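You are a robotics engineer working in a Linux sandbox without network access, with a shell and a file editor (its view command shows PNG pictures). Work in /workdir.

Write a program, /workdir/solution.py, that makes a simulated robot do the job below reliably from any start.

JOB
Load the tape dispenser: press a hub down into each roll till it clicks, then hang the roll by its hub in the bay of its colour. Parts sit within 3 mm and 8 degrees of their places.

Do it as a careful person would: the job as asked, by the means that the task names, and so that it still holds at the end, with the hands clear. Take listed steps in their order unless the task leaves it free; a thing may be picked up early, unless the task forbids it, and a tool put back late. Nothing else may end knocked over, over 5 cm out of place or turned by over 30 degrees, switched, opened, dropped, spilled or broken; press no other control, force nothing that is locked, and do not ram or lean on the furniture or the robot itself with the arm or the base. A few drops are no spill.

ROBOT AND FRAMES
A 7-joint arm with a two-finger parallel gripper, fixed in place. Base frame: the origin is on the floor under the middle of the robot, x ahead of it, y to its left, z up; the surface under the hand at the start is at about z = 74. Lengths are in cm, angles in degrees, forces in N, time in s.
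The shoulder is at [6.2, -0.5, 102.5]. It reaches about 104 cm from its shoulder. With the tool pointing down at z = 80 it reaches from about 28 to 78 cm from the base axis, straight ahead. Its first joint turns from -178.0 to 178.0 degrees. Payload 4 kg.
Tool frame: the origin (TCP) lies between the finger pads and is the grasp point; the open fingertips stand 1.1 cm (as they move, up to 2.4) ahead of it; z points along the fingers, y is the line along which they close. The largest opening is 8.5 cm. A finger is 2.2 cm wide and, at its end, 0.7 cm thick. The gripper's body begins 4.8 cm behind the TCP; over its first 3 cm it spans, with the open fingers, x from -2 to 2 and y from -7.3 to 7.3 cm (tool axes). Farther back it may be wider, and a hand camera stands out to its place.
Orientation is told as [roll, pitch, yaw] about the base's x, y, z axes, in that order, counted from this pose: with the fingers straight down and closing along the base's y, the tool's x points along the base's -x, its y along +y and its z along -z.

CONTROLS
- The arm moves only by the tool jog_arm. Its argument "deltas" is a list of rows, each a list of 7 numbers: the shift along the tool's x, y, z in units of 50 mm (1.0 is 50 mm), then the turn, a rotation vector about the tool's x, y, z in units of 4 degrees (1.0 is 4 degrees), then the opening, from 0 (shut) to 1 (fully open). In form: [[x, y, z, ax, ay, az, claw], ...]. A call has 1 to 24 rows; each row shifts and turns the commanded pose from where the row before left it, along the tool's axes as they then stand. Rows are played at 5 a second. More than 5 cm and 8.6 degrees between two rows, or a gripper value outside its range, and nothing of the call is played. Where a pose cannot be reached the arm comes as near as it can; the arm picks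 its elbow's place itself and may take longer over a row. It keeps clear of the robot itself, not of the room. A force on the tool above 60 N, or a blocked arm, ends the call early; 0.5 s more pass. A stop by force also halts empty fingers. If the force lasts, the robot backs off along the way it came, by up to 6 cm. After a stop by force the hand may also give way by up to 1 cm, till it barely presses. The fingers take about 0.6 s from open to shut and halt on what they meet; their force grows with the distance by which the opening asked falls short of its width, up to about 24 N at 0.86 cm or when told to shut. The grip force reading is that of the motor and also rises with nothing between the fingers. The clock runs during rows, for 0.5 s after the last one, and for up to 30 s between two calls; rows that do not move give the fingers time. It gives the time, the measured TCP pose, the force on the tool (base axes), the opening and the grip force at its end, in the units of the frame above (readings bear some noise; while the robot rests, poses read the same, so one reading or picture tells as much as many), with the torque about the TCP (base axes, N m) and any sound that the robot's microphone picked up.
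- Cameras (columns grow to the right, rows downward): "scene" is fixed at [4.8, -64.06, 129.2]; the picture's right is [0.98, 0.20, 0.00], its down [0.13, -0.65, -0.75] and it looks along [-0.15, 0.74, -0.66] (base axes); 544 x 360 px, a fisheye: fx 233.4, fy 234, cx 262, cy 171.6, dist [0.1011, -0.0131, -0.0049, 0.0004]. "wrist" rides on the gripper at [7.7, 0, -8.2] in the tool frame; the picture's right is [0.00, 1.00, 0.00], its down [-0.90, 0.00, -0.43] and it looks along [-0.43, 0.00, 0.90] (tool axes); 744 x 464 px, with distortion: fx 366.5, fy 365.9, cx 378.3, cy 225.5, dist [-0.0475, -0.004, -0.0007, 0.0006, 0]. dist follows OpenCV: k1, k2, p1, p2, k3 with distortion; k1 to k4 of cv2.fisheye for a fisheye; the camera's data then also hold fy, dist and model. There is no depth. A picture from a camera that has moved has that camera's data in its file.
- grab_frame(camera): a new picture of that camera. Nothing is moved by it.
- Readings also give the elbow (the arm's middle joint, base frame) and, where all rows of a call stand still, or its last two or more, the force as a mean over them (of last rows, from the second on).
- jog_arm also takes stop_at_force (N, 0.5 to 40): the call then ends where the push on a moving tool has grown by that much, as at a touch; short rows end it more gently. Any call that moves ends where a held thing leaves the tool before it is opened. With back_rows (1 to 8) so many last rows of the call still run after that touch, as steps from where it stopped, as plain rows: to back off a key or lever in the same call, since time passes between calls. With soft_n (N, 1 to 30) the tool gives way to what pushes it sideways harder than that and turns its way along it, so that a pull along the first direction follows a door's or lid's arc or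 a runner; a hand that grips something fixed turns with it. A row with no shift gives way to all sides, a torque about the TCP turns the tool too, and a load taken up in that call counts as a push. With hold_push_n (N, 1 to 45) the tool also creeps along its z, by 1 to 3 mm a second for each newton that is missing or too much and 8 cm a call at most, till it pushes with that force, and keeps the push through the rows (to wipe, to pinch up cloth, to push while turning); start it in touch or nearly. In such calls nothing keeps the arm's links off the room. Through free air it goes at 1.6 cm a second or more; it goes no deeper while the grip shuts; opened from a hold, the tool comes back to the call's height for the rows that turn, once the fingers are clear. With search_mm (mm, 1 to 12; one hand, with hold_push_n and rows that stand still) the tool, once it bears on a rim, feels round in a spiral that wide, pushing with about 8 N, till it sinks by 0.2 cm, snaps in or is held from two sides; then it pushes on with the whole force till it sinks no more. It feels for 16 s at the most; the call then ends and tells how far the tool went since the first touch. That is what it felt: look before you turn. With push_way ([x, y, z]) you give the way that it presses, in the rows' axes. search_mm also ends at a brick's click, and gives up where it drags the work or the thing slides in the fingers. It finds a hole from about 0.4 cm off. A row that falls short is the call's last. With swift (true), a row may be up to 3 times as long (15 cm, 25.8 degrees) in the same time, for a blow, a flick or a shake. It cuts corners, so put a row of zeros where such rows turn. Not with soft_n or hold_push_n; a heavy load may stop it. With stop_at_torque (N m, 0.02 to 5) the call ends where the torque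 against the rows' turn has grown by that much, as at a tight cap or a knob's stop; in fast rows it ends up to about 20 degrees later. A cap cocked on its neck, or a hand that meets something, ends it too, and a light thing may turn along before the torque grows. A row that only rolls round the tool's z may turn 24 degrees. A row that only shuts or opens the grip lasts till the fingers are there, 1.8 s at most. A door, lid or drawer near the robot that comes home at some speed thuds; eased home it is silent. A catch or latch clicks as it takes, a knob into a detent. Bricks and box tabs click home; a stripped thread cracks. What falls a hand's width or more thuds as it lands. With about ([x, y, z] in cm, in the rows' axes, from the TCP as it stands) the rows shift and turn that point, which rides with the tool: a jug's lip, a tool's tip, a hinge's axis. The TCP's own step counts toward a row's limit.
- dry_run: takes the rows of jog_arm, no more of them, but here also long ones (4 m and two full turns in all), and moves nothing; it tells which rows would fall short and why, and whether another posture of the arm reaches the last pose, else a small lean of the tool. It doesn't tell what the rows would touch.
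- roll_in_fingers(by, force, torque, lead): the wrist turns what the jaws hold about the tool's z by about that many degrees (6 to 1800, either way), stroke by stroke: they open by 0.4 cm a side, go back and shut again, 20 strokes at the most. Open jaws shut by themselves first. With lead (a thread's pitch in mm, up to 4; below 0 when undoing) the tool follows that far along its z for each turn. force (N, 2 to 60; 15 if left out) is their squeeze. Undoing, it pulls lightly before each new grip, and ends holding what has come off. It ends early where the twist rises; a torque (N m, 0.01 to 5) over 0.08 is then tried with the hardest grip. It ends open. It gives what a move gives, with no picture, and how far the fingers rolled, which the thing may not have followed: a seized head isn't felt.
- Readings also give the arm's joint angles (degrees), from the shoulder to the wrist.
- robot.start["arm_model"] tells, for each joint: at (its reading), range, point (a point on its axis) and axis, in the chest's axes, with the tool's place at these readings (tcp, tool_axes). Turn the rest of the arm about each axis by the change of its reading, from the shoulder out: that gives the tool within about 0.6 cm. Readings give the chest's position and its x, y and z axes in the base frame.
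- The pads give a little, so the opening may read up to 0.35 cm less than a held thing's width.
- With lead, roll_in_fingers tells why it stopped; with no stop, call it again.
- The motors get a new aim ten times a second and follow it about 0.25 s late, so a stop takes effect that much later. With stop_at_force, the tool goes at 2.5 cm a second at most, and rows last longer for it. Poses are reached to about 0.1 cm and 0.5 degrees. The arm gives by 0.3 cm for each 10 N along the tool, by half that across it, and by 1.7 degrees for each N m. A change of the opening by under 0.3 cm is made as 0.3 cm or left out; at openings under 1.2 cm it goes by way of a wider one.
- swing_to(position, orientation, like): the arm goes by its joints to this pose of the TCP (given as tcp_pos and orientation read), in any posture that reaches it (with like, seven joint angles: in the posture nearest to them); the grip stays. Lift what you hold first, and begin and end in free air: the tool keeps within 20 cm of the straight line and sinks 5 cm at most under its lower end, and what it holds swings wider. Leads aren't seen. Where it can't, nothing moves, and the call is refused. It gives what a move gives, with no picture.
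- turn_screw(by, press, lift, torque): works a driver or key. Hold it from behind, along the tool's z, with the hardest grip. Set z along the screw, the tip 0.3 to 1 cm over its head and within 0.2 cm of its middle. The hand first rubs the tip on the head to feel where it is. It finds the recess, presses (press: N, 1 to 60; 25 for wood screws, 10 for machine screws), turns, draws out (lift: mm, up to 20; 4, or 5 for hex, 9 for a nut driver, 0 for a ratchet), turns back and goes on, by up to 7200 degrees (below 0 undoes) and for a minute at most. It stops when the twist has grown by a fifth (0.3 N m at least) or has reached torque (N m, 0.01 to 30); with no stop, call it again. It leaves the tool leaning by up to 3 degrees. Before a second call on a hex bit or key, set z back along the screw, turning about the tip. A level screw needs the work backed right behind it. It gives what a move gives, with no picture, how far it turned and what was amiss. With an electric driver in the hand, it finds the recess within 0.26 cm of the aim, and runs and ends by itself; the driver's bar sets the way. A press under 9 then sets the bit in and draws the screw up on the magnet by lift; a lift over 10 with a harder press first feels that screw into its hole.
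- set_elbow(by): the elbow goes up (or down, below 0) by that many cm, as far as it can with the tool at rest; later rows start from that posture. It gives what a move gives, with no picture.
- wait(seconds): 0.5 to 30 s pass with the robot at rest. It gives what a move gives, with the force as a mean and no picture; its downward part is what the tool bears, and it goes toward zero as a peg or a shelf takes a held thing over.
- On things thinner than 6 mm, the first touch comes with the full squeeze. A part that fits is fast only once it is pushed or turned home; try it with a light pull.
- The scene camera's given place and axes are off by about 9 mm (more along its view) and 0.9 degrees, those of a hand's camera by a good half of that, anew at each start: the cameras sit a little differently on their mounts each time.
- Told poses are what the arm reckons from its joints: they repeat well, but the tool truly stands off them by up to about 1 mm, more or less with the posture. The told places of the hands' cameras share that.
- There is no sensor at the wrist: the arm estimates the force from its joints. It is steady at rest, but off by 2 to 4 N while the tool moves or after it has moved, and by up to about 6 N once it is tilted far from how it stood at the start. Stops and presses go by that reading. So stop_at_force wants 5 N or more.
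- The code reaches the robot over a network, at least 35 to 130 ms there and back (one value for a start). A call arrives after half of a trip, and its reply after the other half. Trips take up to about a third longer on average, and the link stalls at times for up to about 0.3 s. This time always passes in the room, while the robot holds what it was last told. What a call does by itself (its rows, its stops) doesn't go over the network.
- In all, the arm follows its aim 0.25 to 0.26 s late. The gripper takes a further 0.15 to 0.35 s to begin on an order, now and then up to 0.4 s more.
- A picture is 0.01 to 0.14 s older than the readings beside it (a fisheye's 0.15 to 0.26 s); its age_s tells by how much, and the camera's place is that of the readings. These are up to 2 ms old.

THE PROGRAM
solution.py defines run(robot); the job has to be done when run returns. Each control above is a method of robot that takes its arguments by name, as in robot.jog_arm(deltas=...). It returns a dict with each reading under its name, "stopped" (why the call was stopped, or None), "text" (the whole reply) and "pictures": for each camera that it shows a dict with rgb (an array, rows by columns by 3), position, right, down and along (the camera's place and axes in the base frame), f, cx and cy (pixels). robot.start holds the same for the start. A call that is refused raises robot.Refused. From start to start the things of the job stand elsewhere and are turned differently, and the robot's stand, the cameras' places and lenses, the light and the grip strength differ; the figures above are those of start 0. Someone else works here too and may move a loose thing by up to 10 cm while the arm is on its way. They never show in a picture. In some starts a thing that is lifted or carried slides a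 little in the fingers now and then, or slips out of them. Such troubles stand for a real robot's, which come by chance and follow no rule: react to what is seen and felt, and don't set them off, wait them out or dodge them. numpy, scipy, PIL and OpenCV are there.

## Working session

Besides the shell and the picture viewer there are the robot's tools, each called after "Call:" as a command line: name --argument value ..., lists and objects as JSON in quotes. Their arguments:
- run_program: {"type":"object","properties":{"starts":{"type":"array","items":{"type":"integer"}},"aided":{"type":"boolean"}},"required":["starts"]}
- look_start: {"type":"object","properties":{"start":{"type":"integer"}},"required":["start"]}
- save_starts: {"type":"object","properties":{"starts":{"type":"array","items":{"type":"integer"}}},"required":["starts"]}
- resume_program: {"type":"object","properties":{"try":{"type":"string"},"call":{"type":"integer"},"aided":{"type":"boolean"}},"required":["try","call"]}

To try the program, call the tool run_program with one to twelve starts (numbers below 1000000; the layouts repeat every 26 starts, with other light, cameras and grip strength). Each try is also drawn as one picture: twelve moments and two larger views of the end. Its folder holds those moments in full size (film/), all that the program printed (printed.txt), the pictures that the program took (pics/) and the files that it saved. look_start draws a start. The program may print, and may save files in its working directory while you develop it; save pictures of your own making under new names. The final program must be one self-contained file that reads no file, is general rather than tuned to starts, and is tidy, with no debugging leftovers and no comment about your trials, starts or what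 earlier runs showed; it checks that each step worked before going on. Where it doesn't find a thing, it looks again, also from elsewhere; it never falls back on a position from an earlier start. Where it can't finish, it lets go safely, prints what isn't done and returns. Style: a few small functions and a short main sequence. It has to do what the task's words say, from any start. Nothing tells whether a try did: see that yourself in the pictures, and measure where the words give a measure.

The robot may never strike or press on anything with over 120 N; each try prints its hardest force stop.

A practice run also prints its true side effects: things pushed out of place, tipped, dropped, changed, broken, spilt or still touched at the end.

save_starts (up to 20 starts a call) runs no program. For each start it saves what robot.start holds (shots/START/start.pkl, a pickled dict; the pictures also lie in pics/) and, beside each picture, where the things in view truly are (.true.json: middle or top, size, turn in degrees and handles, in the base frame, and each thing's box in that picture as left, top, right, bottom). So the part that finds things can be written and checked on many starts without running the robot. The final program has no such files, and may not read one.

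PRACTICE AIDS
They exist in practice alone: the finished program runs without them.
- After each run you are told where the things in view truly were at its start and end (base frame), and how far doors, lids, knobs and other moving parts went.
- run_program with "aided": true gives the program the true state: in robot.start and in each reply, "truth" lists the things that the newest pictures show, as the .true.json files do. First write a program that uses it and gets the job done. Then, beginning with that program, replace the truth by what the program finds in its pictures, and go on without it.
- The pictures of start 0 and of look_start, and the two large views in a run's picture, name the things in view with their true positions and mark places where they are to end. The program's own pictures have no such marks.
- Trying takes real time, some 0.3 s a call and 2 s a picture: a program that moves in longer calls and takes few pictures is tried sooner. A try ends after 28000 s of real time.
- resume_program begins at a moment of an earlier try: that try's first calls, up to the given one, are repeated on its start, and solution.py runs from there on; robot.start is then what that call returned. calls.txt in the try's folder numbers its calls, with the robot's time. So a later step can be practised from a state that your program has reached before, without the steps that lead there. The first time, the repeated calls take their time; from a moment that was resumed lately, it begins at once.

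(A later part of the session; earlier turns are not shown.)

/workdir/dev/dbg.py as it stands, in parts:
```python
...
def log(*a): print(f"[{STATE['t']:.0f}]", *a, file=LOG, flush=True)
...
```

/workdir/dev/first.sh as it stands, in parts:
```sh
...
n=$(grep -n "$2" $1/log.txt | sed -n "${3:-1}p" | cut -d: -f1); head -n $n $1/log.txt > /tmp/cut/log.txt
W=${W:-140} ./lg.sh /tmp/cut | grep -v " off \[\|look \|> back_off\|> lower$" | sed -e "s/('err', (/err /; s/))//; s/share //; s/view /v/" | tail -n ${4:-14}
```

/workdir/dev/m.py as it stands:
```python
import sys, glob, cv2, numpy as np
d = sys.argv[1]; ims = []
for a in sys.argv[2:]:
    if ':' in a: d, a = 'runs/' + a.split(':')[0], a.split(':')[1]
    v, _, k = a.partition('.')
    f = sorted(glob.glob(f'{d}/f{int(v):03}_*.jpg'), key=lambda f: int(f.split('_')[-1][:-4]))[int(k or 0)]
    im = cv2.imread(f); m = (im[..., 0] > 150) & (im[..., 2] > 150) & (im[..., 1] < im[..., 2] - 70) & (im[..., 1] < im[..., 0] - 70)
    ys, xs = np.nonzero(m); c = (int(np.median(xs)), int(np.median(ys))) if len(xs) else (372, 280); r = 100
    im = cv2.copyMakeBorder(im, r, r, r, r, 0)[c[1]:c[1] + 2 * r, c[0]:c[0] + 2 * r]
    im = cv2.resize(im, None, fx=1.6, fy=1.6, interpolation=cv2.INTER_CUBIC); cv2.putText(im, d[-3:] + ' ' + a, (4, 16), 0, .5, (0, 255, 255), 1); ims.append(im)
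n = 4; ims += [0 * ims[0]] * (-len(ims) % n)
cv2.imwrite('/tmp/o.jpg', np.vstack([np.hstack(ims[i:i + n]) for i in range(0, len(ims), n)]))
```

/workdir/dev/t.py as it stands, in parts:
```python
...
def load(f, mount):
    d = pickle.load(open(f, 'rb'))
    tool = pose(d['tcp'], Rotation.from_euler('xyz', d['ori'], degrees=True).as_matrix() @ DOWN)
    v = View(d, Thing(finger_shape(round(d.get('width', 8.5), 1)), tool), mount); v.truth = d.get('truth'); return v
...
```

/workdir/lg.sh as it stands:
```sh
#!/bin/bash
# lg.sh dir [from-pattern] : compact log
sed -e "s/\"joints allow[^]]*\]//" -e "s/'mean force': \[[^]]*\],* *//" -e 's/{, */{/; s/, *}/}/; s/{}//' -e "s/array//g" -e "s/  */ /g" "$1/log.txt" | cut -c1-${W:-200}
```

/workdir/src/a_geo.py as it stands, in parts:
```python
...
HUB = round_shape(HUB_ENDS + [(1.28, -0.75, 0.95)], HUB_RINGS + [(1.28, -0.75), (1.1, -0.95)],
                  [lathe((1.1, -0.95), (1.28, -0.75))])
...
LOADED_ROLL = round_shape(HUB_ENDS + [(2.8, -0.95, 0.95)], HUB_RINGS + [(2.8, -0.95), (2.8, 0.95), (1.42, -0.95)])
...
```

Call:
run_program --starts '[130,131,133,135,137,138,139,140]' --aided true

```text
start 130: the program ran to its end; ended at 866 s after 370 calls; force stops 0; side effects: none; picture: runs/017_start130/film.png
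truly, at the start (base frame, cm): tape dispenser middle [69.0, 8.4, 77.1], turned -170.0 degrees; cream tape roll middle [71.4, 40.4, 77.1], turned -86.0 degrees; red tape roll middle [62.2, 39.9, 77.1], turned -86.0 degrees; blue tape roll middle [72.0, 31.2, 77.1], turned -86.0 degrees; green tape roll middle [62.8, 30.7, 77.1], turned -86.0 degrees; tape hub middle [63.3, -1.7, 76.3], turned 116.0 degrees; tape hub middle [59.4, -14.5, 75.9], turned -50.0 degrees; tape hub middle [78.8, 0.6, 75.9], turned -82.0 degrees; tape hub middle [78.1, -10.6, 75.9], turned -123.0 degrees
truly, at the end (base frame, cm): tape dispenser middle [69.0, 8.4, 77.1], turned -170.0 degrees; cream tape roll middle [77.2, 8.1, 78.8], turned 100.0 degrees; red tape roll middle [71.9, 7.1, 78.8], turned 100.0 degrees; blue tape roll middle [66.6, 6.1, 78.8], turned 100.0 degrees; green tape roll middle [61.3, 5.2, 78.8], turned 100.0 degrees; tape hub middle [61.3, 5.2, 78.8], turned 100.0 degrees; tape hub middle [77.2, 8.1, 78.8], turned 100.0 degrees; tape hub middle [71.9, 7.1, 78.8], turned -80.0 degrees; tape hub middle [66.6, 6.1, 78.8], turned 100.0 degrees; hub block middle [69.9, -8.9, 75.3], turned -86.0 degrees; sticky pad middle [66.9, -48.7, 76.2], turned -90.0 degrees; sticky pad middle [66.9, -54.9, 76.2], turned -90.0 degrees; red mini frame middle [76.9, -51.5, 74.7], turned -90.0 degrees
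All four rolls hang in their bays.

start 131: the program ran to its end; ended at 643 s after 282 calls; force stops 0; side effects: none; picture: runs/017_start131/film.png
truly, at the start (base frame, cm): tape dispenser middle [68.3, 0.6, 77.1], turned -172.0 degrees; cream tape roll middle [72.2, 33.3, 77.1], turned -91.0 degrees; red tape roll middle [63.0, 33.5, 77.1], turned -91.0 degrees; blue tape roll middle [72.0, 24.1, 77.1], turned -91.0 degrees; green tape roll middle [62.8, 24.3, 77.1], turned -91.0 degrees; tape hub middle [57.3, -14.4, 75.9], turned -55.0 degrees; tape hub middle [59.8, -31.1, 75.3], turned -126.0 degrees; tape hub middle [70.1, -12.5, 77.2], turned -91.0 degrees; tape hub middle [76.2, -29.2, 75.3], turned -47.0 degrees; roll block middle [67.5, 28.8, 75.4], turned -91.0 degrees
truly, at the end (base frame, cm): tape dispenser middle [68.3, 0.6, 77.1], turned -172.0 degrees; cream tape roll middle [76.7, 0.0, 78.8], turned 97.0 degrees; red tape roll middle [71.2, -0.8, 78.8], turned 98.0 degrees; blue tape roll middle [66.0, -1.5, 78.8], turned 98.0 degrees; green tape roll middle [60.6, -2.2, 78.8], turned 98.0 degrees; tape hub middle [76.7, 0.0, 78.8], turned -83.0 degrees; tape hub middle [60.6, -2.2, 78.8], turned 98.0 degrees; tape hub middle [71.2, -0.8, 78.8], turned 98.0 degrees; tape hub middle [66.0, -1.5, 78.8], turned -82.0 degrees; hub block middle [66.7, -15.7, 75.3], turned -91.0 degrees; green craft board middle [75.1, 6.2, 74.3], turned -91.0 degrees
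Looking again: a thing is not where it should be.
All four rolls hang in their bays.

start 133: the program ran to its end; ended at 801 s after 330 calls; force stops 0; side effects: none; picture: runs/017_start133/film.png
truly, at the start (base frame, cm): tape dispenser middle [63.4, 7.6, 77.1], turned -90.0 degrees; cream tape roll middle [65.0, 34.7, 77.1], turned -90.0 degrees; red tape roll middle [55.8, 34.8, 77.1], turned -90.0 degrees; blue tape roll middle [64.9, 25.5, 77.1], turned -90.0 degrees; green tape roll middle [55.7, 25.6, 77.1], turned -90.0 degrees; tape hub middle [47.8, -9.9, 75.9], turned -177.0 degrees; tape hub middle [51.1, -18.9, 75.9], turned 155.0 degrees; tape hub middle [58.8, -6.7, 76.2], turned 140.0 degrees; tape hub middle [62.4, -26.5, 75.3], turned 149.0 degrees; roll block middle [60.3, 30.1, 75.4], turned -90.0 degrees
truly, at the end (base frame, cm): tape dispenser middle [63.4, 7.6, 77.1], turned -90.0 degrees; cream tape roll middle [65.3, 15.8, 78.8], turned 0.0 degrees; red tape roll middle [65.2, 10.3, 78.8], turned 180.0 degrees; blue tape roll middle [65.1, 4.9, 78.8], turned 180.0 degrees; green tape roll middle [65.1, -0.5, 78.8], turned 0.0 degrees; tape hub middle [65.1, 4.9, 78.8], turned 180.0 degrees; tape hub middle [65.3, 15.8, 78.8], turned 0.0 degrees; tape hub middle [65.2, 10.3, 78.8], turned 0.0 degrees; tape hub middle [65.1, -0.5, 78.8], turned 0.0 degrees; hub block middle [60.1, -14.4, 75.3], turned -90.0 degrees; green craft board middle [68.2, 7.6, 74.3], turned -90.0 degrees; dispenser leaflet middle [85.8, 7.5, 87.9], turned -90.0 degrees; sticky pad middle [56.9, -53.7, 76.2], turned -90.0 degrees
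All four rolls hang in their bays.

start 135: the program ran to its end; ended at 798 s after 324 calls; force stops 0; side effects: none; picture: runs/017_start135/film.png
truly, at the start (base frame, cm): tape dispenser middle [66.7, 16.0, 77.1], turned 44.0 degrees; cream tape roll middle [72.3, 41.9, 77.1], turned -96.0 degrees; red tape roll middle [63.1, 42.8, 77.1], turned -96.0 degrees; blue tape roll middle [71.3, 32.7, 77.1], turned -96.0 degrees; green tape roll middle [62.2, 33.7, 77.1], turned -96.0 degrees; tape hub middle [59.7, -2.8, 77.2], turned -96.0 degrees; tape hub middle [55.8, -22.5, 75.4], turned -165.0 degrees; tape hub middle [72.0, -1.0, 75.9], turned 18.0 degrees; tape hub middle [70.5, -15.8, 75.9], turned -134.0 degrees; hub block middle [62.6, -6.5, 75.3], turned -96.0 degrees; green craft board middle [72.8, 14.6, 74.3], turned -96.0 degrees
truly, at the end (base frame, cm): tape dispenser middle [66.7, 16.0, 77.1], turned 44.0 degrees; cream tape roll middle [59.6, 11.6, 78.8], turned -46.0 degrees; red tape roll middle [63.5, 15.4, 78.8], turned 134.0 degrees; blue tape roll middle [67.5, 19.1, 78.8], turned -46.0 degrees; green tape roll middle [71.3, 22.8, 78.8], turned 134.0 degrees; tape hub middle [71.3, 22.8, 78.8], turned -46.0 degrees; tape hub middle [63.5, 15.4, 78.8], turned 134.0 degrees; tape hub middle [59.6, 11.6, 78.8], turned -46.0 degrees; tape hub middle [67.5, 19.1, 78.8], turned -46.0 degrees; hub block middle [62.6, -6.4, 75.3], turned -96.0 degrees; sticky pad middle [61.9, -48.7, 76.2], turned -90.0 degrees; red mini frame middle [71.9, -51.5, 74.7], turned -90.0 degrees; sticky pad middle [61.9, -54.9, 76.2], turned -90.0 degrees
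All four rolls hang in their bays.

start 137: the program ran to its end; ended at 864 s after 355 calls; force stops 0; side effects: none; picture: runs/017_start137/film.png
truly, at the start (base frame, cm): tape dispenser middle [60.8, 8.7, 77.1], turned -172.0 degrees; cream tape roll middle [64.6, 35.5, 77.1], turned -92.0 degrees; red tape roll middle [55.4, 35.9, 77.1], turned -92.0 degrees; blue tape roll middle [64.2, 26.4, 77.1], turned -92.0 degrees; green tape roll middle [55.0, 26.7, 77.1], turned -92.0 degrees; tape hub middle [49.0, -9.7, 75.9], turned 166.0 degrees; tape hub middle [46.5, -28.6, 75.3], turned -171.0 degrees; tape hub middle [65.8, -12.1, 76.0], turned 43.0 degrees; tape hub middle [65.4, -18.3, 76.3], turned 0.0 degrees; roll block middle [59.8, 31.1, 75.4], turned -92.0 degrees; green craft board middle [66.9, 8.3, 74.3], turned -92.0 degrees
truly, at the end (base frame, cm): tape dispenser middle [60.8, 8.7, 77.1], turned -172.0 degrees; cream tape roll middle [69.0, 8.1, 78.8], turned 98.0 degrees; red tape roll middle [63.8, 7.4, 78.8], turned 98.0 degrees; blue tape roll middle [58.5, 6.5, 78.8], turned 98.0 degrees; green tape roll middle [53.0, 5.8, 78.8], turned -82.0 degrees; tape hub middle [58.5, 6.5, 78.8], turned 98.0 degrees; tape hub middle [63.8, 7.4, 78.8], turned 98.0 degrees; tape hub middle [69.0, 8.1, 78.8], turned 98.0 degrees; hub block middle [58.1, -13.3, 75.3], turned -92.0 degrees; dispenser leaflet middle [84.5, 7.7, 87.9], turned -92.0 degrees; green craft board middle [66.9, 8.3, 74.3], turned -92.0 degrees; sticky pad middle [56.9, -53.7, 76.2], turned -90.0 degrees
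All four rolls hang in their bays.

start 138: the program ran to its end; ended at 1412 s after 553 calls; force stops 0; side effects: none; picture: runs/017_start138/film.png
truly, at the start (base frame, cm): tape dispenser middle [63.8, 10.0, 77.1], turned -94.0 degrees; cream tape roll middle [67.1, 37.0, 77.1], turned -94.0 degrees; red tape roll middle [58.0, 37.6, 77.1], turned -94.0 degrees; blue tape roll middle [66.5, 27.8, 77.1], turned -94.0 degrees; green tape roll middle [57.3, 28.4, 77.1], turned -94.0 degrees; tape hub middle [46.5, -5.4, 75.9], turned -6.0 degrees; tape hub middle [46.4, -11.0, 75.9], turned -53.0 degrees; tape hub middle [62.6, -8.6, 77.2], turned -94.0 degrees; tape hub middle [62.1, -15.2, 77.2], turned -94.0 degrees; hub block middle [59.1, -11.7, 75.3], turned -94.0 degrees; green craft board middle [68.6, 9.7, 74.3], turned -94.0 degrees; dispenser leaflet middle [86.1, 8.4, 87.9], turned -94.0 degrees
truly, at the end (base frame, cm): tape dispenser middle [63.8, 10.0, 77.1], turned -94.0 degrees; cream tape roll middle [56.5, 29.2, 77.1], turned 40.0 degrees; red tape roll middle [65.8, 12.7, 78.8], turned 176.0 degrees; blue tape roll middle [65.4, 7.1, 78.8], turned 176.0 degrees; green tape roll middle [65.1, 1.8, 78.8], turned 176.0 degrees; tape hub middle [56.5, 29.2, 77.1], turned 63.0 degrees; tape hub middle [65.8, 12.7, 78.8], turned 176.0 degrees; roll block middle [61.7, 33.1, 75.4], turned -97.0 degrees; green craft board middle [68.6, 9.7, 74.3], turned -94.0 degrees; dispenser leaflet middle [86.1, 8.4, 87.9], turned -94.0 degrees; yellow t-shirt middle [65.3, 63.0, 77.5], its own corners (two of the hem, then the upper outer ends) [[57.2, 63.5, 74.2], [64.8, 65.3, 74.1], [66.9, 53.2, 74.1], [59.2, 70.3, 74.3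]], the middle of its top edge [74.5, 57.7, 74.2], 17% lying open; hub block middle [59.1, -11.7, 75.3], turned -94.0 degrees
Looking again: a hub does not stand straight in its roll.
Looking again: the fingers did not close on the part.
Looking again: a thing is not where it should be.
Looking again: a thing is not where it should be.
Not seen to hang in its bay at the end: cream

start 139: the program ran to its end; ended at 882 s after 356 calls; force stops 0; side effects: none; picture: runs/017_start139/film.png
truly, at the start (base frame, cm): tape dispenser middle [62.9, 4.8, 77.1], turned 32.0 degrees; cream tape roll middle [66.5, 33.3, 77.1], turned -83.0 degrees; red tape roll middle [57.3, 32.2, 77.1], turned -83.0 degrees; blue tape roll middle [67.6, 24.2, 77.1], turned -83.0 degrees; green tape roll middle [58.5, 23.0, 77.1], turned -83.0 degrees; tape hub middle [52.5, -12.2, 75.9], turned 170.0 degrees; tape hub middle [55.2, -23.8, 75.9], turned 145.0 degrees; tape hub middle [69.3, -7.7, 75.9], turned 113.0 degrees; tape hub middle [68.6, -27.4, 75.3], turned -128.0 degrees; hub block middle [67.9, -16.0, 75.3], turned -83.0 degrees; sticky pad middle [61.9, -53.7, 76.2], turned -90.0 degrees
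truly, at the end (base frame, cm): tape dispenser middle [62.9, 4.8, 77.1], turned 32.0 degrees; cream tape roll middle [55.1, 1.9, 78.8], turned -57.0 degrees; red tape roll middle [59.7, 4.9, 78.8], turned 122.0 degrees; blue tape roll middle [64.2, 7.7, 78.8], turned 122.0 degrees; green tape roll middle [68.8, 10.6, 78.8], turned -58.0 degrees; tape hub middle [64.2, 7.7, 78.8], turned 122.0 degrees; tape hub middle [55.1, 1.9, 78.8], turned -57.0 degrees; tape hub middle [59.7, 4.9, 78.8], turned -58.0 degrees; tape hub middle [68.8, 10.6, 78.8], turned 122.0 degrees; hub block middle [67.9, -16.0, 75.3], turned -83.0 degrees; green craft board middle [73.1, 6.8, 74.3], turned -83.0 degrees; sticky pad middle [61.9, -53.7, 76.2], turned -90.0 degrees; dispenser leaflet middle [90.6, 8.9, 87.9], turned -83.0 degrees
All four rolls hang in their bays.

start 140: the program ran to its end; ended at 788 s after 328 calls; force stops 0; side effects: none; picture: runs/017_start140/film.png
truly, at the start (base frame, cm): tape dispenser middle [64.0, 11.9, 77.1], turned 22.0 degrees; cream tape roll middle [71.6, 42.9, 77.1], turned -94.0 degrees; red tape roll middle [62.4, 43.6, 77.1], turned -94.0 degrees; blue tape roll middle [70.9, 33.8, 77.1], turned -94.0 degrees; green tape roll middle [61.8, 34.4, 77.1], turned -94.0 degrees; tape hub middle [53.2, -3.5, 75.9], turned -175.0 degrees; tape hub middle [61.0, -13.9, 75.9], turned -65.0 degrees; tape hub middle [67.2, -2.7, 77.2], turned -94.0 degrees; tape hub middle [70.2, -15.9, 75.7], turned -62.0 degrees
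truly, at the end (base frame, cm): tape dispenser middle [64.0, 11.9, 77.1], turned 22.0 degrees; cream tape roll middle [55.9, 10.6, 78.8], turned -68.0 degrees; red tape roll middle [60.8, 12.6, 78.8], turned 112.0 degrees; blue tape roll middle [65.8, 14.6, 78.8], turned 112.0 degrees; green tape roll middle [71.0, 16.6, 78.8], turned 112.0 degrees; tape hub middle [65.8, 14.6, 78.8], turned -68.0 degrees; tape hub middle [60.8, 12.6, 78.8], turned 112.0 degrees; tape hub middle [55.9, 10.6, 78.8], turned -69.0 degrees; tape hub middle [71.0, 16.6, 78.8], turned 112.0 degrees; hub block middle [63.7, -5.7, 75.3], turned -94.0 degrees; sticky pad middle [61.9, -48.7, 76.2], turned -90.0 degrees; red mini frame middle [71.9, -51.5, 74.7], turned -90.0 degrees; sticky pad middle [61.9, -54.9, 76.2], turned -90.0 degrees
All four rolls hang in their bays.
```

```bash
cd /workdir; grep -n "survey \|SETBACK\| move w\|> transfer\|> press\|> hang\|< transfer\|< hang\|< press" runs/017_start138/log.txt | grep -v "roll block" | head -90 | cut -c1-230
```

```text
24:[54] survey {'cream': ([67.3, 36.9, 77.2], 0, 0.93, True), 'red': ([58.1, 37.6, 77.2], 0, 0.95, True), 'blue': ([66.6, 27.7, 77.2], 0, 0.95, True), 'green': ([57.4, 28.4, 77.2], 0, 0.92, True)}
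25:[54] survey [([46.4, -11.1, 76.0], 77, 0.77), ([62.7, -8.8, 77.3], 0, 0.76), ([46.5, -5.5, 76.0], 80, 0.75), ([62.2, -15.4, 77.3], 0, 0.75)]
26:[54] > transfer
32:[103] move w3.1 merit 2.4 lean 60 [67.29 36.91 78.66]
33:[103] move w3.1 merit 3.0 lean 80 [58.1  37.57 78.66]
34:[103] move w3.1 merit 2.2 lean 80 [66.63 27.73 78.65]
35:[103] move w3.1 merit 2.6 lean 80 [57.44 28.39 78.66]
76:[154] < transfer 1.0
77:[154] > press_home
100:[186] < press_home 1.0
101:[186] > transfer
102:[186] move w3.1 merit 5.6 lean 10 [67.29 36.91 78.66]
103:[186] move w3.1 merit 5.8 lean 0 [66.63 27.73 78.65]
104:[186] move w3.1 merit 5.3 lean 0 [57.44 28.39 78.66]
145:[223] < transfer 1.0
146:[223] > press_home
169:[248] < press_home 1.0
170:[248] > transfer
176:[270] move w3.1 merit 3.0 lean 60 [67.29 36.91 78.66]
177:[270] move w3.1 merit 2.7 lean 80 [57.44 28.39 78.66]
262:[347] < transfer 1.0
263:[347] > press_home
270:[355] SETBACK a hub does not stand straight in its roll
281:[377] survey {'cream': ([67.5, 36.6, 77.2], 0, 0.83, True), 'red': ([58.0, 37.5, 77.2], 0, 0.91, True), 'blue': ([66.7, 27.8, 77.2], 0, 0.9, True), 'green': ([57.4, 28.4, 77.2], 0, 0.91, True)}
282:[377] survey [([62.2, -15.4, 77.3], 0, 0.74), ([67.5, 36.6, 77.4], 0, 0.59), ([65.7, 52.4, 75.2], 79, 0.39)]
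283:[377] > press_home
297:[408] SETBACK the fingers did not close on the part
310:[431] survey {'cream': ([44.7, -33.9, 78.5], 86, 0.59, True), 'red': ([58.0, 37.5, 77.2], 0, 0.93, True), 'blue': ([66.7, 27.8, 77.2], 0, 0.91, True), 'green': ([57.5, 28.4, 77.2], 0, 0.9, True)}
311:[431] survey [([62.2, -15.3, 77.3], 0, 0.72), ([67.8, 36.7, 78.3], 141, 0.45)]
312:[431] > transfer
318:[470] < transfer 0.0
319:[470] > transfer
320:[470] move w3.1 merit 5.4 lean 0 [57.46 28.42 78.65]
361:[508] < transfer 1.0
362:[508] > press_home
385:[532] < press_home 1.0
386:[532] > hang green
387:[532] > transfer
388:[532] move w5.6 merit 4.4 lean -40 [65.12  1.73 78.8 ]
426:[569] < transfer 1.0
429:[577] < hang 1.0
430:[577] > hang red
431:[577] > transfer
432:[577] move w5.6 merit 4.0 lean 60 [65.91 12.5  78.8 ]
470:[616] < transfer 1.0
473:[621] < hang 1.0
474:[621] > hang blue
475:[621] > transfer
476:[621] move w5.6 merit 3.8 lean 60 [65.51  7.12 78.8 ]
518:[664] < transfer 1.0
521:[669] < hang 1.0
532:[690] survey {'cream': ([55.2, -12.1, 79.3], 70, 0.55, True), 'red': ([65.9, 12.6, 78.8], 90, 0.87, True), 'blue': ([65.5, 7.1, 78.8], 91, 0.87, True), 'green': ([65.2, 1.7, 78.8], 90, 0.82, True)}
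533:[690] survey [([68.1, 36.2, 78.2], 137, 0.45), ([65.7, 51.9, 76.0], 140, 0.42)]
534:[690] > transfer
540:[724] move w5.6 merit 3.7 lean 60 [57.47 28.38 77.26]
546:[740] SETBACK a thing is not where it should be
559:[768] survey {'cream': ([59.3, -32.9, 75.1], 107, 0.73, True), 'red': ([65.9, 12.6, 78.8], 90, 0.85, True), 'blue': ([65.5, 7.1, 78.8], 90, 0.87, True), 'green': ([65.2, 1.7, 78.8], 90, 0.84, True)}
560:[768] survey [([67.9, 36.2, 78.1], 135, 0.45)]
561:[768] > transfer
567:[800] < transfer 0.0
578:[834] survey {'cream': ([54.8, -8.0, 77.3], 109, 0.53, True), 'red': ([65.9, 12.6, 78.8], 90, 0.86, True), 'blue': ([65.6, 7.1, 78.8], 91, 0.84, True), 'green': ([65.2, 1.7, 78.8], 90, 0.82, True)}
579:[834] survey [([68.1, 36.0, 78.1], 136, 0.46), ([35.8, -29.3, 75.1], 78, 0.41)]
580:[834] > transfer
586:[872] < transfer 0.0
597:[909] survey {'cream': ([45.7, -34.0, 79.0], 67, 0.64, True), 'red': ([65.9, 12.6, 78.8], 90, 0.85, True), 'blue': ([65.5, 7.0, 78.8], 90, 0.87, True), 'green': ([65.2, 1.7, 78.8], 91, 0.86, True)}
598:[909] survey [([68.1, 36.1, 78.1], 138, 0.43), ([65.7, 52.0, 75.8], 141, 0.4)]
599:[909] > transfer
605:[940] < transfer 0.0
616:[964] survey {'cream': ([67.8, 35.6, 77.4], 4, 0.51, True), 'red': ([65.9, 12.6, 78.8], 90, 0.89, True), 'blue': ([65.5, 7.1, 78.8], 91, 0.84, True), 'green': ([65.2, 1.7, 78.8], 90, 0.84, True)}
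617:[964] survey [([34.3, 51.3, 76.0], 138, 0.55), ([67.8, 36.5, 79.7], 78, 0.45)]
618:[964] > transfer
619:[964] move w5.6 merit 4.7 lean -20 [57.45 28.4  77.26]
662:[1035] < transfer 1.0
663:[1035] > transfer
669:[1045] < transfer 0.0
670:[1045] > transfer
676:[1056] < transfer 0.0
687:[1081] survey {'cream': ([57.7, 28.4, 77.2], 0, 0.8, True), 'red': ([65.9, 12.6, 78.8], 90, 0.85, True), 'blue': ([65.6, 7.0, 78.8], 90, 0.87, True), 'green': ([65.2, 1.7, 78.8], 90, 0.83, True)}
688:[1081] survey [([57.7, 28.4, 77.4], 0, 0.53), ([57.4, 27.9, 79.6], 81, 0.42), ([62.3, 18.3, 77.4], 139, 0.36)]
689:[1081] > press_home
690:[1081] < press_home 0.0
701:[1114] survey {'cream': ([57.7, 28.4, 77.2], 0, 0.81, True), 'red': ([65.9, 12.6, 78.8], 90, 0.84, True), 'blue': ([65.5, 7.1, 78.8], 90, 0.87, True), 'green': ([65.2, 1.7, 78.8], 90, 0.82, True)}
702:[1114] survey [([57.7, 28.4, 77.4], 0, 0.52), ([56.9, 27.5, 80.2], 139, 0.45), ([65.7, 52.3, 75.4], 81, 0.41)]
703:[1114] > press_home
704:[1114] < press_home 0.0
715:[1146] survey {'cream': ([57.7, 28.4, 77.2], 0, 0.79, True), 'red': ([65.9, 12.6, 78.7], 90, 0.86, True), 'blue': ([65.5, 7.0, 78.8], 90, 0.86, True), 'green': ([65.2, 1.7, 78.8], 90, 0.85, True)}
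716:[1146] survey [([57.7, 28.3, 77.4], 0, 0.51), ([57.5, 27.7, 80.1], 141, 0.41)]
717:[1146] > press_home
718:[1146] < press_home 0.0
729:[1178] survey {'cream': ([57.8, 28.4, 77.2], 0, 0.81, True), 'red': ([65.9, 12.6, 78.8], 90, 0.85, True), 'blue': ([65.5, 7.0, 78.8], 89, 0.86, True), 'green': ([65.2, 1.6, 78.8], 89, 0.82, True)}
```

```bash
cd /workdir; for s in 130 131 133 135 137 138 139 140; do echo "== $s"; grep -h " 24 30 \| jog 4  .*went\| jog 4  .*sank\|snap" runs/017_start$s/log.txt | sed -e "s/'mean force': \[[^]]*\],* *//; s/the tool went since the first touch/went/; s/; the commanded.*//; s/'stopped': 'stopped in row/row/; s/: the force on the tool changed[^']*//" | cut -c1-150; done | head -70
```

```text
== 130
[161]   #60 jog 24 30 [71.32, 40.5, 80.99] F [-9.7, -8.2, 25.7] w 0.82 {'heard': 'snap'}
[314]   #126 jog 24 30 [72.18, 31.45, 80.93] F [-8.1, -5.5, 24.8] w 0.82 {'heard': 'snap'}
[472]   #191 jog 24 30 [62.29, 39.96, 80.93] F [-0.9, -1.4, 1.1] w 0.82 {row 24
[798]   #335 jog 24 30 [62.93, 30.76, 80.94] F [-1.3, -3.2, 2.3] w 0.82 {row 24
== 131
[162]   #62 jog 24 30 [72.35, 33.5, 80.95] F [-9.5, -6.1, 26.4] w 0.81 {'heard': 'snap'}
[230]   #91 jog 24 30 [63.14, 33.65, 80.92] F [-1.4, -1.0, 2.9] w 0.81 {row 24
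[318]   #130 jog 24 30 [72.19, 24.3, 80.93] F [-2.6, -0.9, 3.2] w 0.81 {row 24
[406]   #170 jog 24 30 [62.79, 24.4, 80.92] F [-0.5, 0.4, 3.6] w 0.81 {row 23
== 133
[257]   #92 jog 24 30 [65.09, 34.85, 80.95] F [0.2, -1.2, 4.7] w 0.81 {row 24
[357]   #132 jog 24 30 [64.9, 25.63, 80.98] F [-2.0, 1.4, 3.0] w 0.81 {row 23
[509]   #197 jog 24 30 [55.59, 34.92, 80.95] F [-1.1, 0.0, 3.4] w 0.81 {row 22
[593]   #236 jog 24 30 [55.44, 25.6, 80.95] F [-2.2, 1.1, 3.1] w 0.81 {row 21
== 135
[247]   #86 jog 24 30 [72.31, 41.91, 80.97] F [-10.4, -5.9, 28.6] w 0.81 {'heard': 'snap'}
[332]   #125 jog 24 30 [71.59, 32.92, 80.93] F [-8.4, -3.9, 26.4] w 0.81 {'heard': 'snap'}
[395]   #152 jog 24 30 [62.34, 33.81, 80.93] F [-2.0, 1.1, 6.6] w 0.81 {row 24
[486]   #193 jog 24 30 [63.28, 43.02, 80.95] F [-0.8, 0.5, 3.7] w 0.81 {row 24
== 137
[234]   #89 jog 24 30 [64.74, 35.91, 80.94] F [-2.4, -3.0, 5.4] w 0.81 {row 24
[405]   #152 jog 24 30 [64.54, 26.79, 80.94] F [-0.1, -2.7, 3.1] w 0.81 {row 24
[504]   #194 jog 24 30 [55.31, 36.12, 80.93] F [-1.5, -1.3, 3.4] w 0.81 {row 23
[650]   #256 jog 24 30 [54.99, 26.78, 80.94] F [-0.2, 0.2, 0.5] w 0.81 {row 22
== 138
[182]   #66 jog 24 30 [58.07, 37.57, 81.2] F [-0.8, -0.5, 3.2] w 0.81 {row 21
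[243]   #93 jog 24 30 [66.8, 27.8, 81.23] F [-1.1, -0.2, 2.6] w 0.81 {row 22
[528]   #211 jog 24 30 [57.48, 28.41, 81.16] F [-0.2, -2.1, 4.5] w 0.81 {row 20
[1385]   #544 jog 24 30 [57.5, 28.39, 81.3] F [1.1, -1.0, 3.9] w 0.81 {row 19
[1398]   #546 jog 4  [56.76, 29.02, 81.08] F [-1.0, -4.2, 8.6] w 0.81 {'went': [-0.51, 0.71, -0.04]}
[1402]   #547 jog 24 30 [56.8, 29.01, 80.95] F [-1.5, -3.0, 4.3] w 0.81 {row 19
== 139
[180]   #66 jog 24 30 [67.82, 24.16, 80.91] F [-3.4, 1.1, 5.4] w 0.8 {row 24
[270]   #105 jog 24 30 [66.68, 33.23, 80.9] F [-2.1, -1.3, 5.3] w 0.76 {row 24
[442]   #174 jog 24 30 [57.36, 32.14, 80.9] F [1.4, 1.3, 2.8] w 0.8 {row 23
[628]   #244 jog 24 30 [58.69, 23.01, 81.17] F [-1.4, 0.5, 5.3] w 0.8 {row 20
[638]   #246 jog 4  [58.32, 22.94, 80.88] F [0.0, -0.5, 1.0] w 0.8 {row 4: it sank and bears again, or is held from two sides
== 140
[167]   #64 jog 24 30 [71.17, 33.92, 80.95] F [-8.2, -7.4, 27.2] w 0.79 {'heard': 'snap'}
[226]   #91 jog 24 30 [71.53, 42.94, 81.02] F [-12.0, -5.5, 25.5] w 0.79 {'heard': 'snap'}
[395]   #158 jog 24 30 [62.59, 43.67, 80.96] F [-0.3, -2.0, 3.0] w 0.79 {row 24
[484]   #199 jog 24 30 [62.01, 34.45, 80.96] F [1.4, -2.2, 2.0] w 0.79 {row 24
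```

```bash
cd /workdir; W=175 ./lg.sh runs/017_start138 | sed -n '178,297p' | grep -v " off \[\|look \|> back_off\|> lower$" | sed -e "s/('err', (/err /; s/))//; s/share //; s/view /v/" | cut -c1-150; python - <<'E'
import pickle,glob
for v in range(20,34):
    p=pickle.load(open(f'runs/017_start138/v{v:03}.pk','rb'))
    print(v,[(t['name'][:6],t['centre'],t['tilt'],t['yaw']) for t in p['truth'] if 'centre' in t and abs(t['centre'][0]-67.5)<2 and abs(t['centre'][1]-36.8)<2])
E
```

```text
[270] > take
[276] #107 jog 2 [44.68, 2.78, 85.49] F [-0.1, -2.5, 0.1] w 4.32 
[284] fit HUB v26 0.79 [46.48 -5.55 75.94] [-0.7 -0.7 0.16] moved [-0.06 -0.08 -0. ] 0.1 err [-0.02, -0.15, 0.04]
[287] #112 jog 8 12 [45.44, -7.14, 80.82] F [0.2, -1.3, -0.3] w 4.32 
[292] #113 jog 22 8 [45.31, -6.92, 77.61] F [0.5, -1.9, 1.2] w 4.32 
[292] < lower -0.08
[293] #114 jog 2 [45.3, -6.93, 77.63] F [0.6, -2.0, 1.9] w 3.09 
[296] #115 jog 9 [45.27, -6.82, 84.64] F [0.2, -0.7, -1.0] w 3.03 
[296] > set_down
[296] > deliver
[303] fit HUB v27 0.64 [67.18 36.86 85.81] [ 0. -0. 1.] moved [-0.1 -0.05 0.14] 0.0 err [ 0.08, -0.14, 0.11]
[303] held HUB v27 seen 67/67/93 0.61 shift [ 0.07 -0.02 -0.17] 0.4 err [ 0.08, -0.13, 0.11]
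[303] fit ROLL v27 0.80 [67.24 36.84 77.16] [-0. -0. 1.] moved [-0.05 -0.07 0. ] 0.0 err [ 0.14, -0.16, 0.06]
[303] > seat
[303] > lower_held 1.3
[306] #119 jog 9 12 [66.13, 36.27, 83.67] F [0.1, -2.2, -1.0] w 3.03 
[306] fit HUB v28 0.62 [67.28 36.92 81.72] [ 0. -0. 1.] moved [ 0.01 -0.01 0.01] 0.0 err [ 0.08, -0.08, 0.22]
[306] held HUB v28 seen 65/65/92 0.61 shift [0.02 0. 0. ] 0.3 err [ 0.08, -0.06, 0.22]
[307] #121 jog 1 [66.09, 36.24, 83.59] F [1.7, -1.7, -1.4] w 3.03 
[312] #122 jog 20 8 [66.2, 36.24, 80.54] F [1.0, -1.3, -1.1] w 3.03 
[312] < lower_held -0.07
[312] fit HUB v29 0.54 [67.38 36.9 78.6 ] [-0. -0. 1.] moved [ 0.01 -0. 0.01] 0.0 err [ 0.08, -0.1 , 0.2 ]
[312] fit HUB v29 0.72 [67.83 37.18 78.55] [-0.4 -0.25 0.88] moved [0.4 0.25 0.23] 27.8 err [0.53, 0.18, 0.15]
[312] held HUB v29 seen 58/65/93 0.72 shift [ 0.24 -0.01 0.49] 27.8 err [0.53, 0.18, 0.15]
[312] < seat 0.0
[314] #124 jog 7 [66.18, 36.22, 87.57] F [1.3, -1.6, -2.5] w 3.03 
[323] fit HUB v30 0.67 [67.09 36.81 85.73] [0. 0. 1.] moved [ 0.01 -0.03 0.1 ] 0.0 err [-0.11, 0.31, -0.07]
[323] held HUB v30 seen 65/65/87 0.65 shift [ 0.01 0.01 -0.1 ] 0.4 err [-0.1 , 0.3 , -0.07]
[323] fit ROLL v30 0.69 [67.42 36.95 77.16] [-0. -0. 1.] moved [ 0.12 0.04 -0. ] 0.0 err [ 0.12, -0.05, 0.06]
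[323] > seat
[323] > lower_held 1.3
[326] #129 jog 9 12 [67.49, 36.16, 84.14] F [1.7, -1.8, 0.6] w 3.03 
[326] fit HUB v31 0.65 [67.29 36.85 81.6 ] [-0. 0.01 1. ] moved [-0.02 0.02 0. ] 0.0 err [-0.11, 0.35, -0.1 ]
[326] held HUB v31 seen 65/65/86 0.65 shift [ 0.03 -0. 0. ] 0.4 err [-0.1 , 0.35, -0.09]
[327] #131 jog 1 [67.48, 36.16, 84.07] F [2.3, -1.3, 0.8] w 3.03 
[331] #132 jog 20 8 [67.52, 36.29, 82.49] F [0.5, -0.7, 0.1] w 3.03 {'stopped': 'stopped in row 17: the force on the tool changed by as much as was as
[331] < lower_held 1.41
[331] < seat 0.0
[334] #133 jog 8 [67.52, 36.22, 89.57] F [0.6, -1.4, -1.9] w 3.03 
[335] fit HUB v32 0.64 [67.12 36.88 85.59] [-0. -0. 1.] moved [ 0.01 -0.01 -0.05] 0.0 err [-0.08, 0.38, -0.11]
[335] held HUB v32 seen 65/65/86 0.63 shift [-0.04 0.01 0.03] 0.4 err [-0.07, 0.38, -0.12]
[335] fit ROLL v32 0.65 [67.37 36.79 77.16] [-0. -0. 1.] moved [ 0.07 -0.11 -0. ] 0.0 err [ 0.07, -0.11, 0.06]
[335] > seat
[335] > lower_held 1.3
[337] #136 jog 8 12 [67.49, 36.25, 84.2] F [1.4, -0.8, 0.8] w 3.03 
[337] fit HUB v33 0.66 [67.28 36.97 81.65] [-0. -0. 1.] moved [0. 0.02 0.02] 0.0 err [-0.02, 0.37, -0.15]
[337] held HUB v33 seen 65/65/86 0.66 shift [ 0.02 0.02 -0.01] 0.5 err [-0.01, 0.36, -0.15]
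[338] #138 jog 1 [67.49, 36.21, 83.97] F [0.8, -0.2, 0.4] w 3.03 
[343] #139 jog 20 8 [67.54, 36.31, 81.02] F [1.1, -0.6, 2.1] w 3.03 
[343] < lower_held 0.02
[343] fit HUB v34 0.68 [67.33 37. 78.46] [0. 0. 1.] moved [ 0.01 -0.03 -0.02] 0.0 err [-0.07, 0.3 , -0.14]
[343] held HUB v34 seen 65/65/86 0.65 shift [-0.04 0.01 -0.01] 0.3 err [-0.06, 0.3 , -0.15]
[343] < seat 1.0
[345] #141 jog 2 [67.53, 36.29, 81.0] F [0.9, -1.1, 1.4] w 4.2 
[347] #142 jog 7 [67.48, 36.24, 87.99] F [0.3, -1.3, -2.1] w 4.2 
[347] < deliver 1.0
[347] < transfer 1.0
[347] > press_home
[349] #143 jog 2 [67.47, 36.24, 87.95] F [0.3, -1.3, -2.0] w 1.8 
[355] fit ROLL_BLOCK v35 0.80 [62.38 32.66 74.61] [0. 0. 1.] moved [0.01 0.01 0. ] 0.0 err [ 0.18, -0.04, -0.79]
[355] fit ROLL v35 0.81 [67.52 36.58 77.15] [ 0. -0. 1.] moved [ 0.23 -0.33 -0. ] 0.0 err [ 0.12, -0.02, 0.05]
[355] fit HUB v35 0.49 [67.86 37.2 79.33] [-0. 0. 1.] moved [0.57 0.3 1.98] 0.0 err [0.56, 0.5 , 0.93]
[355] fit HUB v35 0.54 [68.06 37.27 78.97] [-0.14 -0.05 0.99] moved [0.77 0.36 1.61] 8.6 err [0.76, 0.57, 0.57]
[355] SETBACK a hub does not stand straight in its roll
[355] > survey
[358] #147 jog 2 [67.47, 36.98, 87.97] F [0.5, 0.0, -0.7] w 8.52 
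[377] survey {'roll block': ([62.4, 32.6], 0.93), 'mat': ([68.7, 9.6], 0.92), 'leaflet': ([76.8, 9.1], 0.76), 'hub block': ([59.1, -11.8], 0.94), 'dis
[377] survey {'cream': ([67.5, 36.6, 77.2], 0, 0.83, True), 'red': ([58.0, 37.5, 77.2], 0, 0.91, True), 'blue': ([66.7, 27.8, 77.2], 0, 0.9, True), 'g
[377] survey [([62.2, -15.4, 77.3], 0, 0.74), ([67.5, 36.6, 77.4], 0, 0.59), ([65.7, 52.4, 75.2], 79, 0.39)]
[377] > press_home
[395] #160 jog 2 [64.07, -19.61, 103.27] F [0.5, -0.7, -1.0] w 1.83 
[399] fit ROLL_BLOCK v42 0.85 [62.38 32.7 74.61] [0. 0. 1.] moved [0.01 0.05 0. ] 0.0 err [ 0.18, -0. , -0.79]
[399] fit ROLL v42 0.83 [67.53 36.61 77.15] [ 0. -0. 1.] moved [-0.01 0.04 -0. ] 0.0 err [0.13, 0.01, 0.05]
[399] fit HUB v42 0.47 [67.49 36.69 77.03] [ 0. -0. 1.] moved [ 0. 0.13 -0.33] 0.0 err [ 0.09, 0.09, -0.07]
[399] > lower 6
[401] #163 jog 8 12 [67.74, 36.72, 84.43] F [1.2, -1.7, 1.4] w 1.83 
[405] #164 jog 22 6 [67.73, 36.74, 82.83] F [-1.5, -1.2, 2.2] w 1.83 {'stopped': 'stopped in row 16: the force on the tool changed by as much as was a
[405] < lower 1.56
[407] #165 jog 2 [67.63, 36.77, 82.87] F [-0.1, 0.2, 1.7] w 0.0 
[408] #166 jog 2 [67.68, 36.74, 82.76] F [-0.6, -0.7, -0.3] w 1.8 
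[408] SETBACK the fingers did not close on the part
20 [('cream ', [67.1, 37.0, 77.1], 0, -94.0)]
21 [('cream ', [67.1, 37.0, 77.1], 0, -94.0)]
22 [('cream ', [67.1, 37.0, 77.1], 0, -94.0)]
23 [('cream ', [67.1, 37.0, 77.1], 0, -94.0)]
24 [('cream ', [67.1, 37.0, 77.1], 0, -94.0)]
25 [('cream ', [67.1, 37.0, 77.1], 0, -94.0)]
26 [('cream ', [67.1, 37.0, 77.1], 0, -94.0)]
27 [('cream ', [67.1, 37.0, 77.1], 0, -94.0), ('tape h', [67.1, 37.0, 85.7], 2, -160.0)]
28 [('cream ', [67.1, 37.0, 77.1], 0, -94.0), ('tape h', [67.2, 37.0, 81.5], 2, -160.0)]
29 [('cream ', [67.3, 37.0, 77.1], 0, -94.0), ('tape h', [67.3, 37.0, 78.4], 2, -160.0)]
30 [('cream ', [67.3, 37.0, 77.1], 0, -94.0), ('tape h', [67.2, 36.5, 85.8], 26, -81.0)]
31 [('cream ', [67.3, 37.0, 77.1], 0, -94.0), ('tape h', [67.4, 36.5, 81.7], 26, -81.0)]
32 [('cream ', [67.3, 36.9, 77.1], 0, -94.0), ('tape h', [67.2, 36.5, 85.7], 26, -81.0)]
33 [('cream ', [67.3, 36.9, 77.1], 0, -94.0), ('tape h', [67.3, 36.6, 81.8], 25, -80.0)]
```

```bash
cd /workdir; python dev/m.py runs/017_start138 27 28 29.0 29.1 30 31 34 35.2
```

```text
(no output)
```

View /tmp/o.jpg

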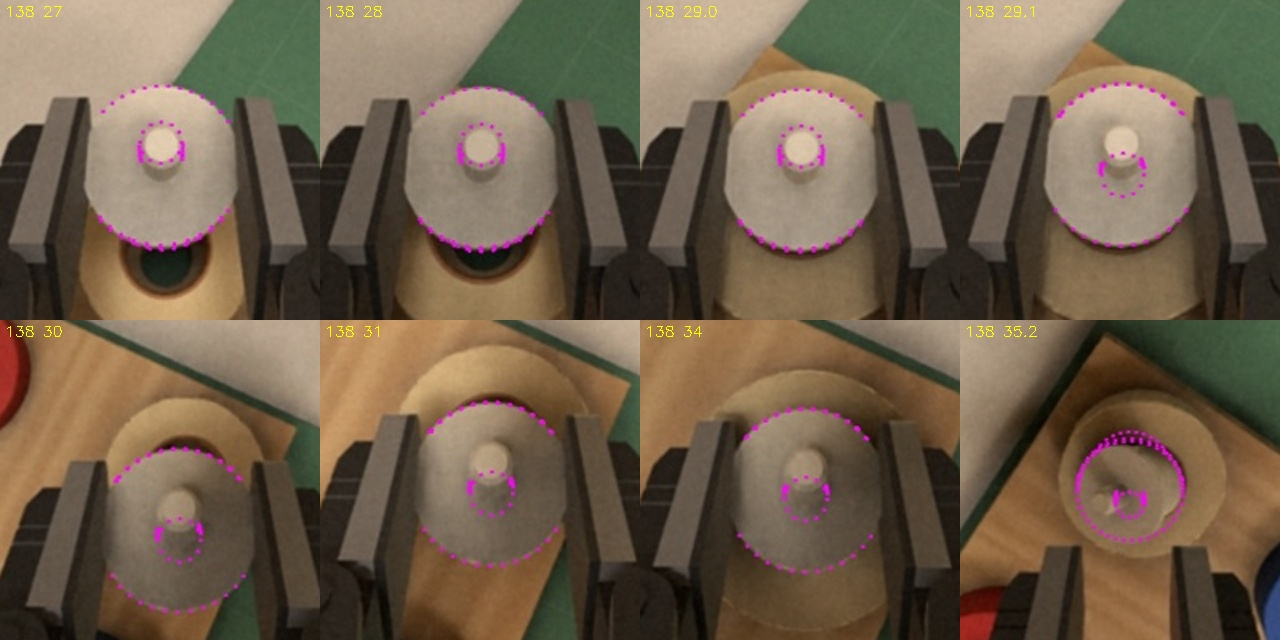

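```bash
cd /workdir; cat > dev/h4.py <<'E'
import re,pickle,glob,numpy as np
num=lambda s:np.array([float(x) for x in re.findall(r'-?\d+\.?\d*',s)])
out=[]
for d in sorted(glob.glob('runs/01[467]_start*')):
    inhand=False; seen=set()
    for l in open(d+'/log.txt'):
        if '> deliver' in l: inhand=True
        if '< deliver' in l or 'SETBACK' in l: inhand=False
        m=re.match(r'.*fit (HUB|LOADED_ROLL) view (\d+) share (\S+) (\[.*?\]) (\[.*?\]) moved (\[.*?\]).*err\', array\((\[.*?\])',l)
        if m and inhand and m[2] not in seen:
            seen.add(m[2]); n,v,sh,c,ax,mv,err=m.groups(); c,ax,mv,err=map(num,(c,ax,mv,err))
            p=pickle.load(open(f'{d}/v{int(v):03}.pk','rb'))
            T=[t for t in p['truth'] if t['name']=='tape hub' and np.linalg.norm(np.array(t['centre'])-c)<1.5]
            if T: out.append(dict(d=d,v=int(v),n=n,share=float(sh),c=c,ax=ax,err=err,tilt=T[0]['tilt'],true=np.array(T[0]['centre']),w=p['width']))
pickle.dump(out,open('/tmp/held.pk','wb'))
for n in ('HUB','LOADED_ROLL'):
    o=[x for x in out if x['n']==n]; dt=np.array([abs(np.degrees(np.arccos(np.clip(abs(x['ax'][2]),0,1)))-min(x['tilt'],180-x['tilt'])) for x in o])
    print(n,len(o),'tilt err pct',np.percentile(dt,[50,90,97,100]).round(1),'share',np.percentile([x['share'] for x in o],[0,3,10,50]).round(2))
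    print([(x['d'][5:8]+x['d'][-3:],x['v'],int(e),x['share']) for x,e in zip(o,dt) if e>7])
E
python dev/h4.py
```

```text
HUB 280 tilt err pct [ 1.   2.   8.4 26. ] share [0.37 0.46 0.51 0.65]
[('014136', 33, 14, 0.54), ('014136', 34, 13, 0.65), ('014136', 35, 12, 0.71), ('017138', 30, 26, 0.67), ('017138', 31, 26, 0.65), ('017138', 32, 26, 0.64), ('017138', 33, 25, 0.66), ('017138', 34, 25, 0.68), ('017139', 24, 11, 0.6)]
LOADED_ROLL 265 tilt err pct [ 0.  2.  4. 61.] share [0.   0.44 0.63 0.78]
[('014135', 61, 60, 0.15), ('014135', 62, 61, 0.14), ('014135', 64, 60, 0.17), ('014136', 75, 56, 0.18)]
```

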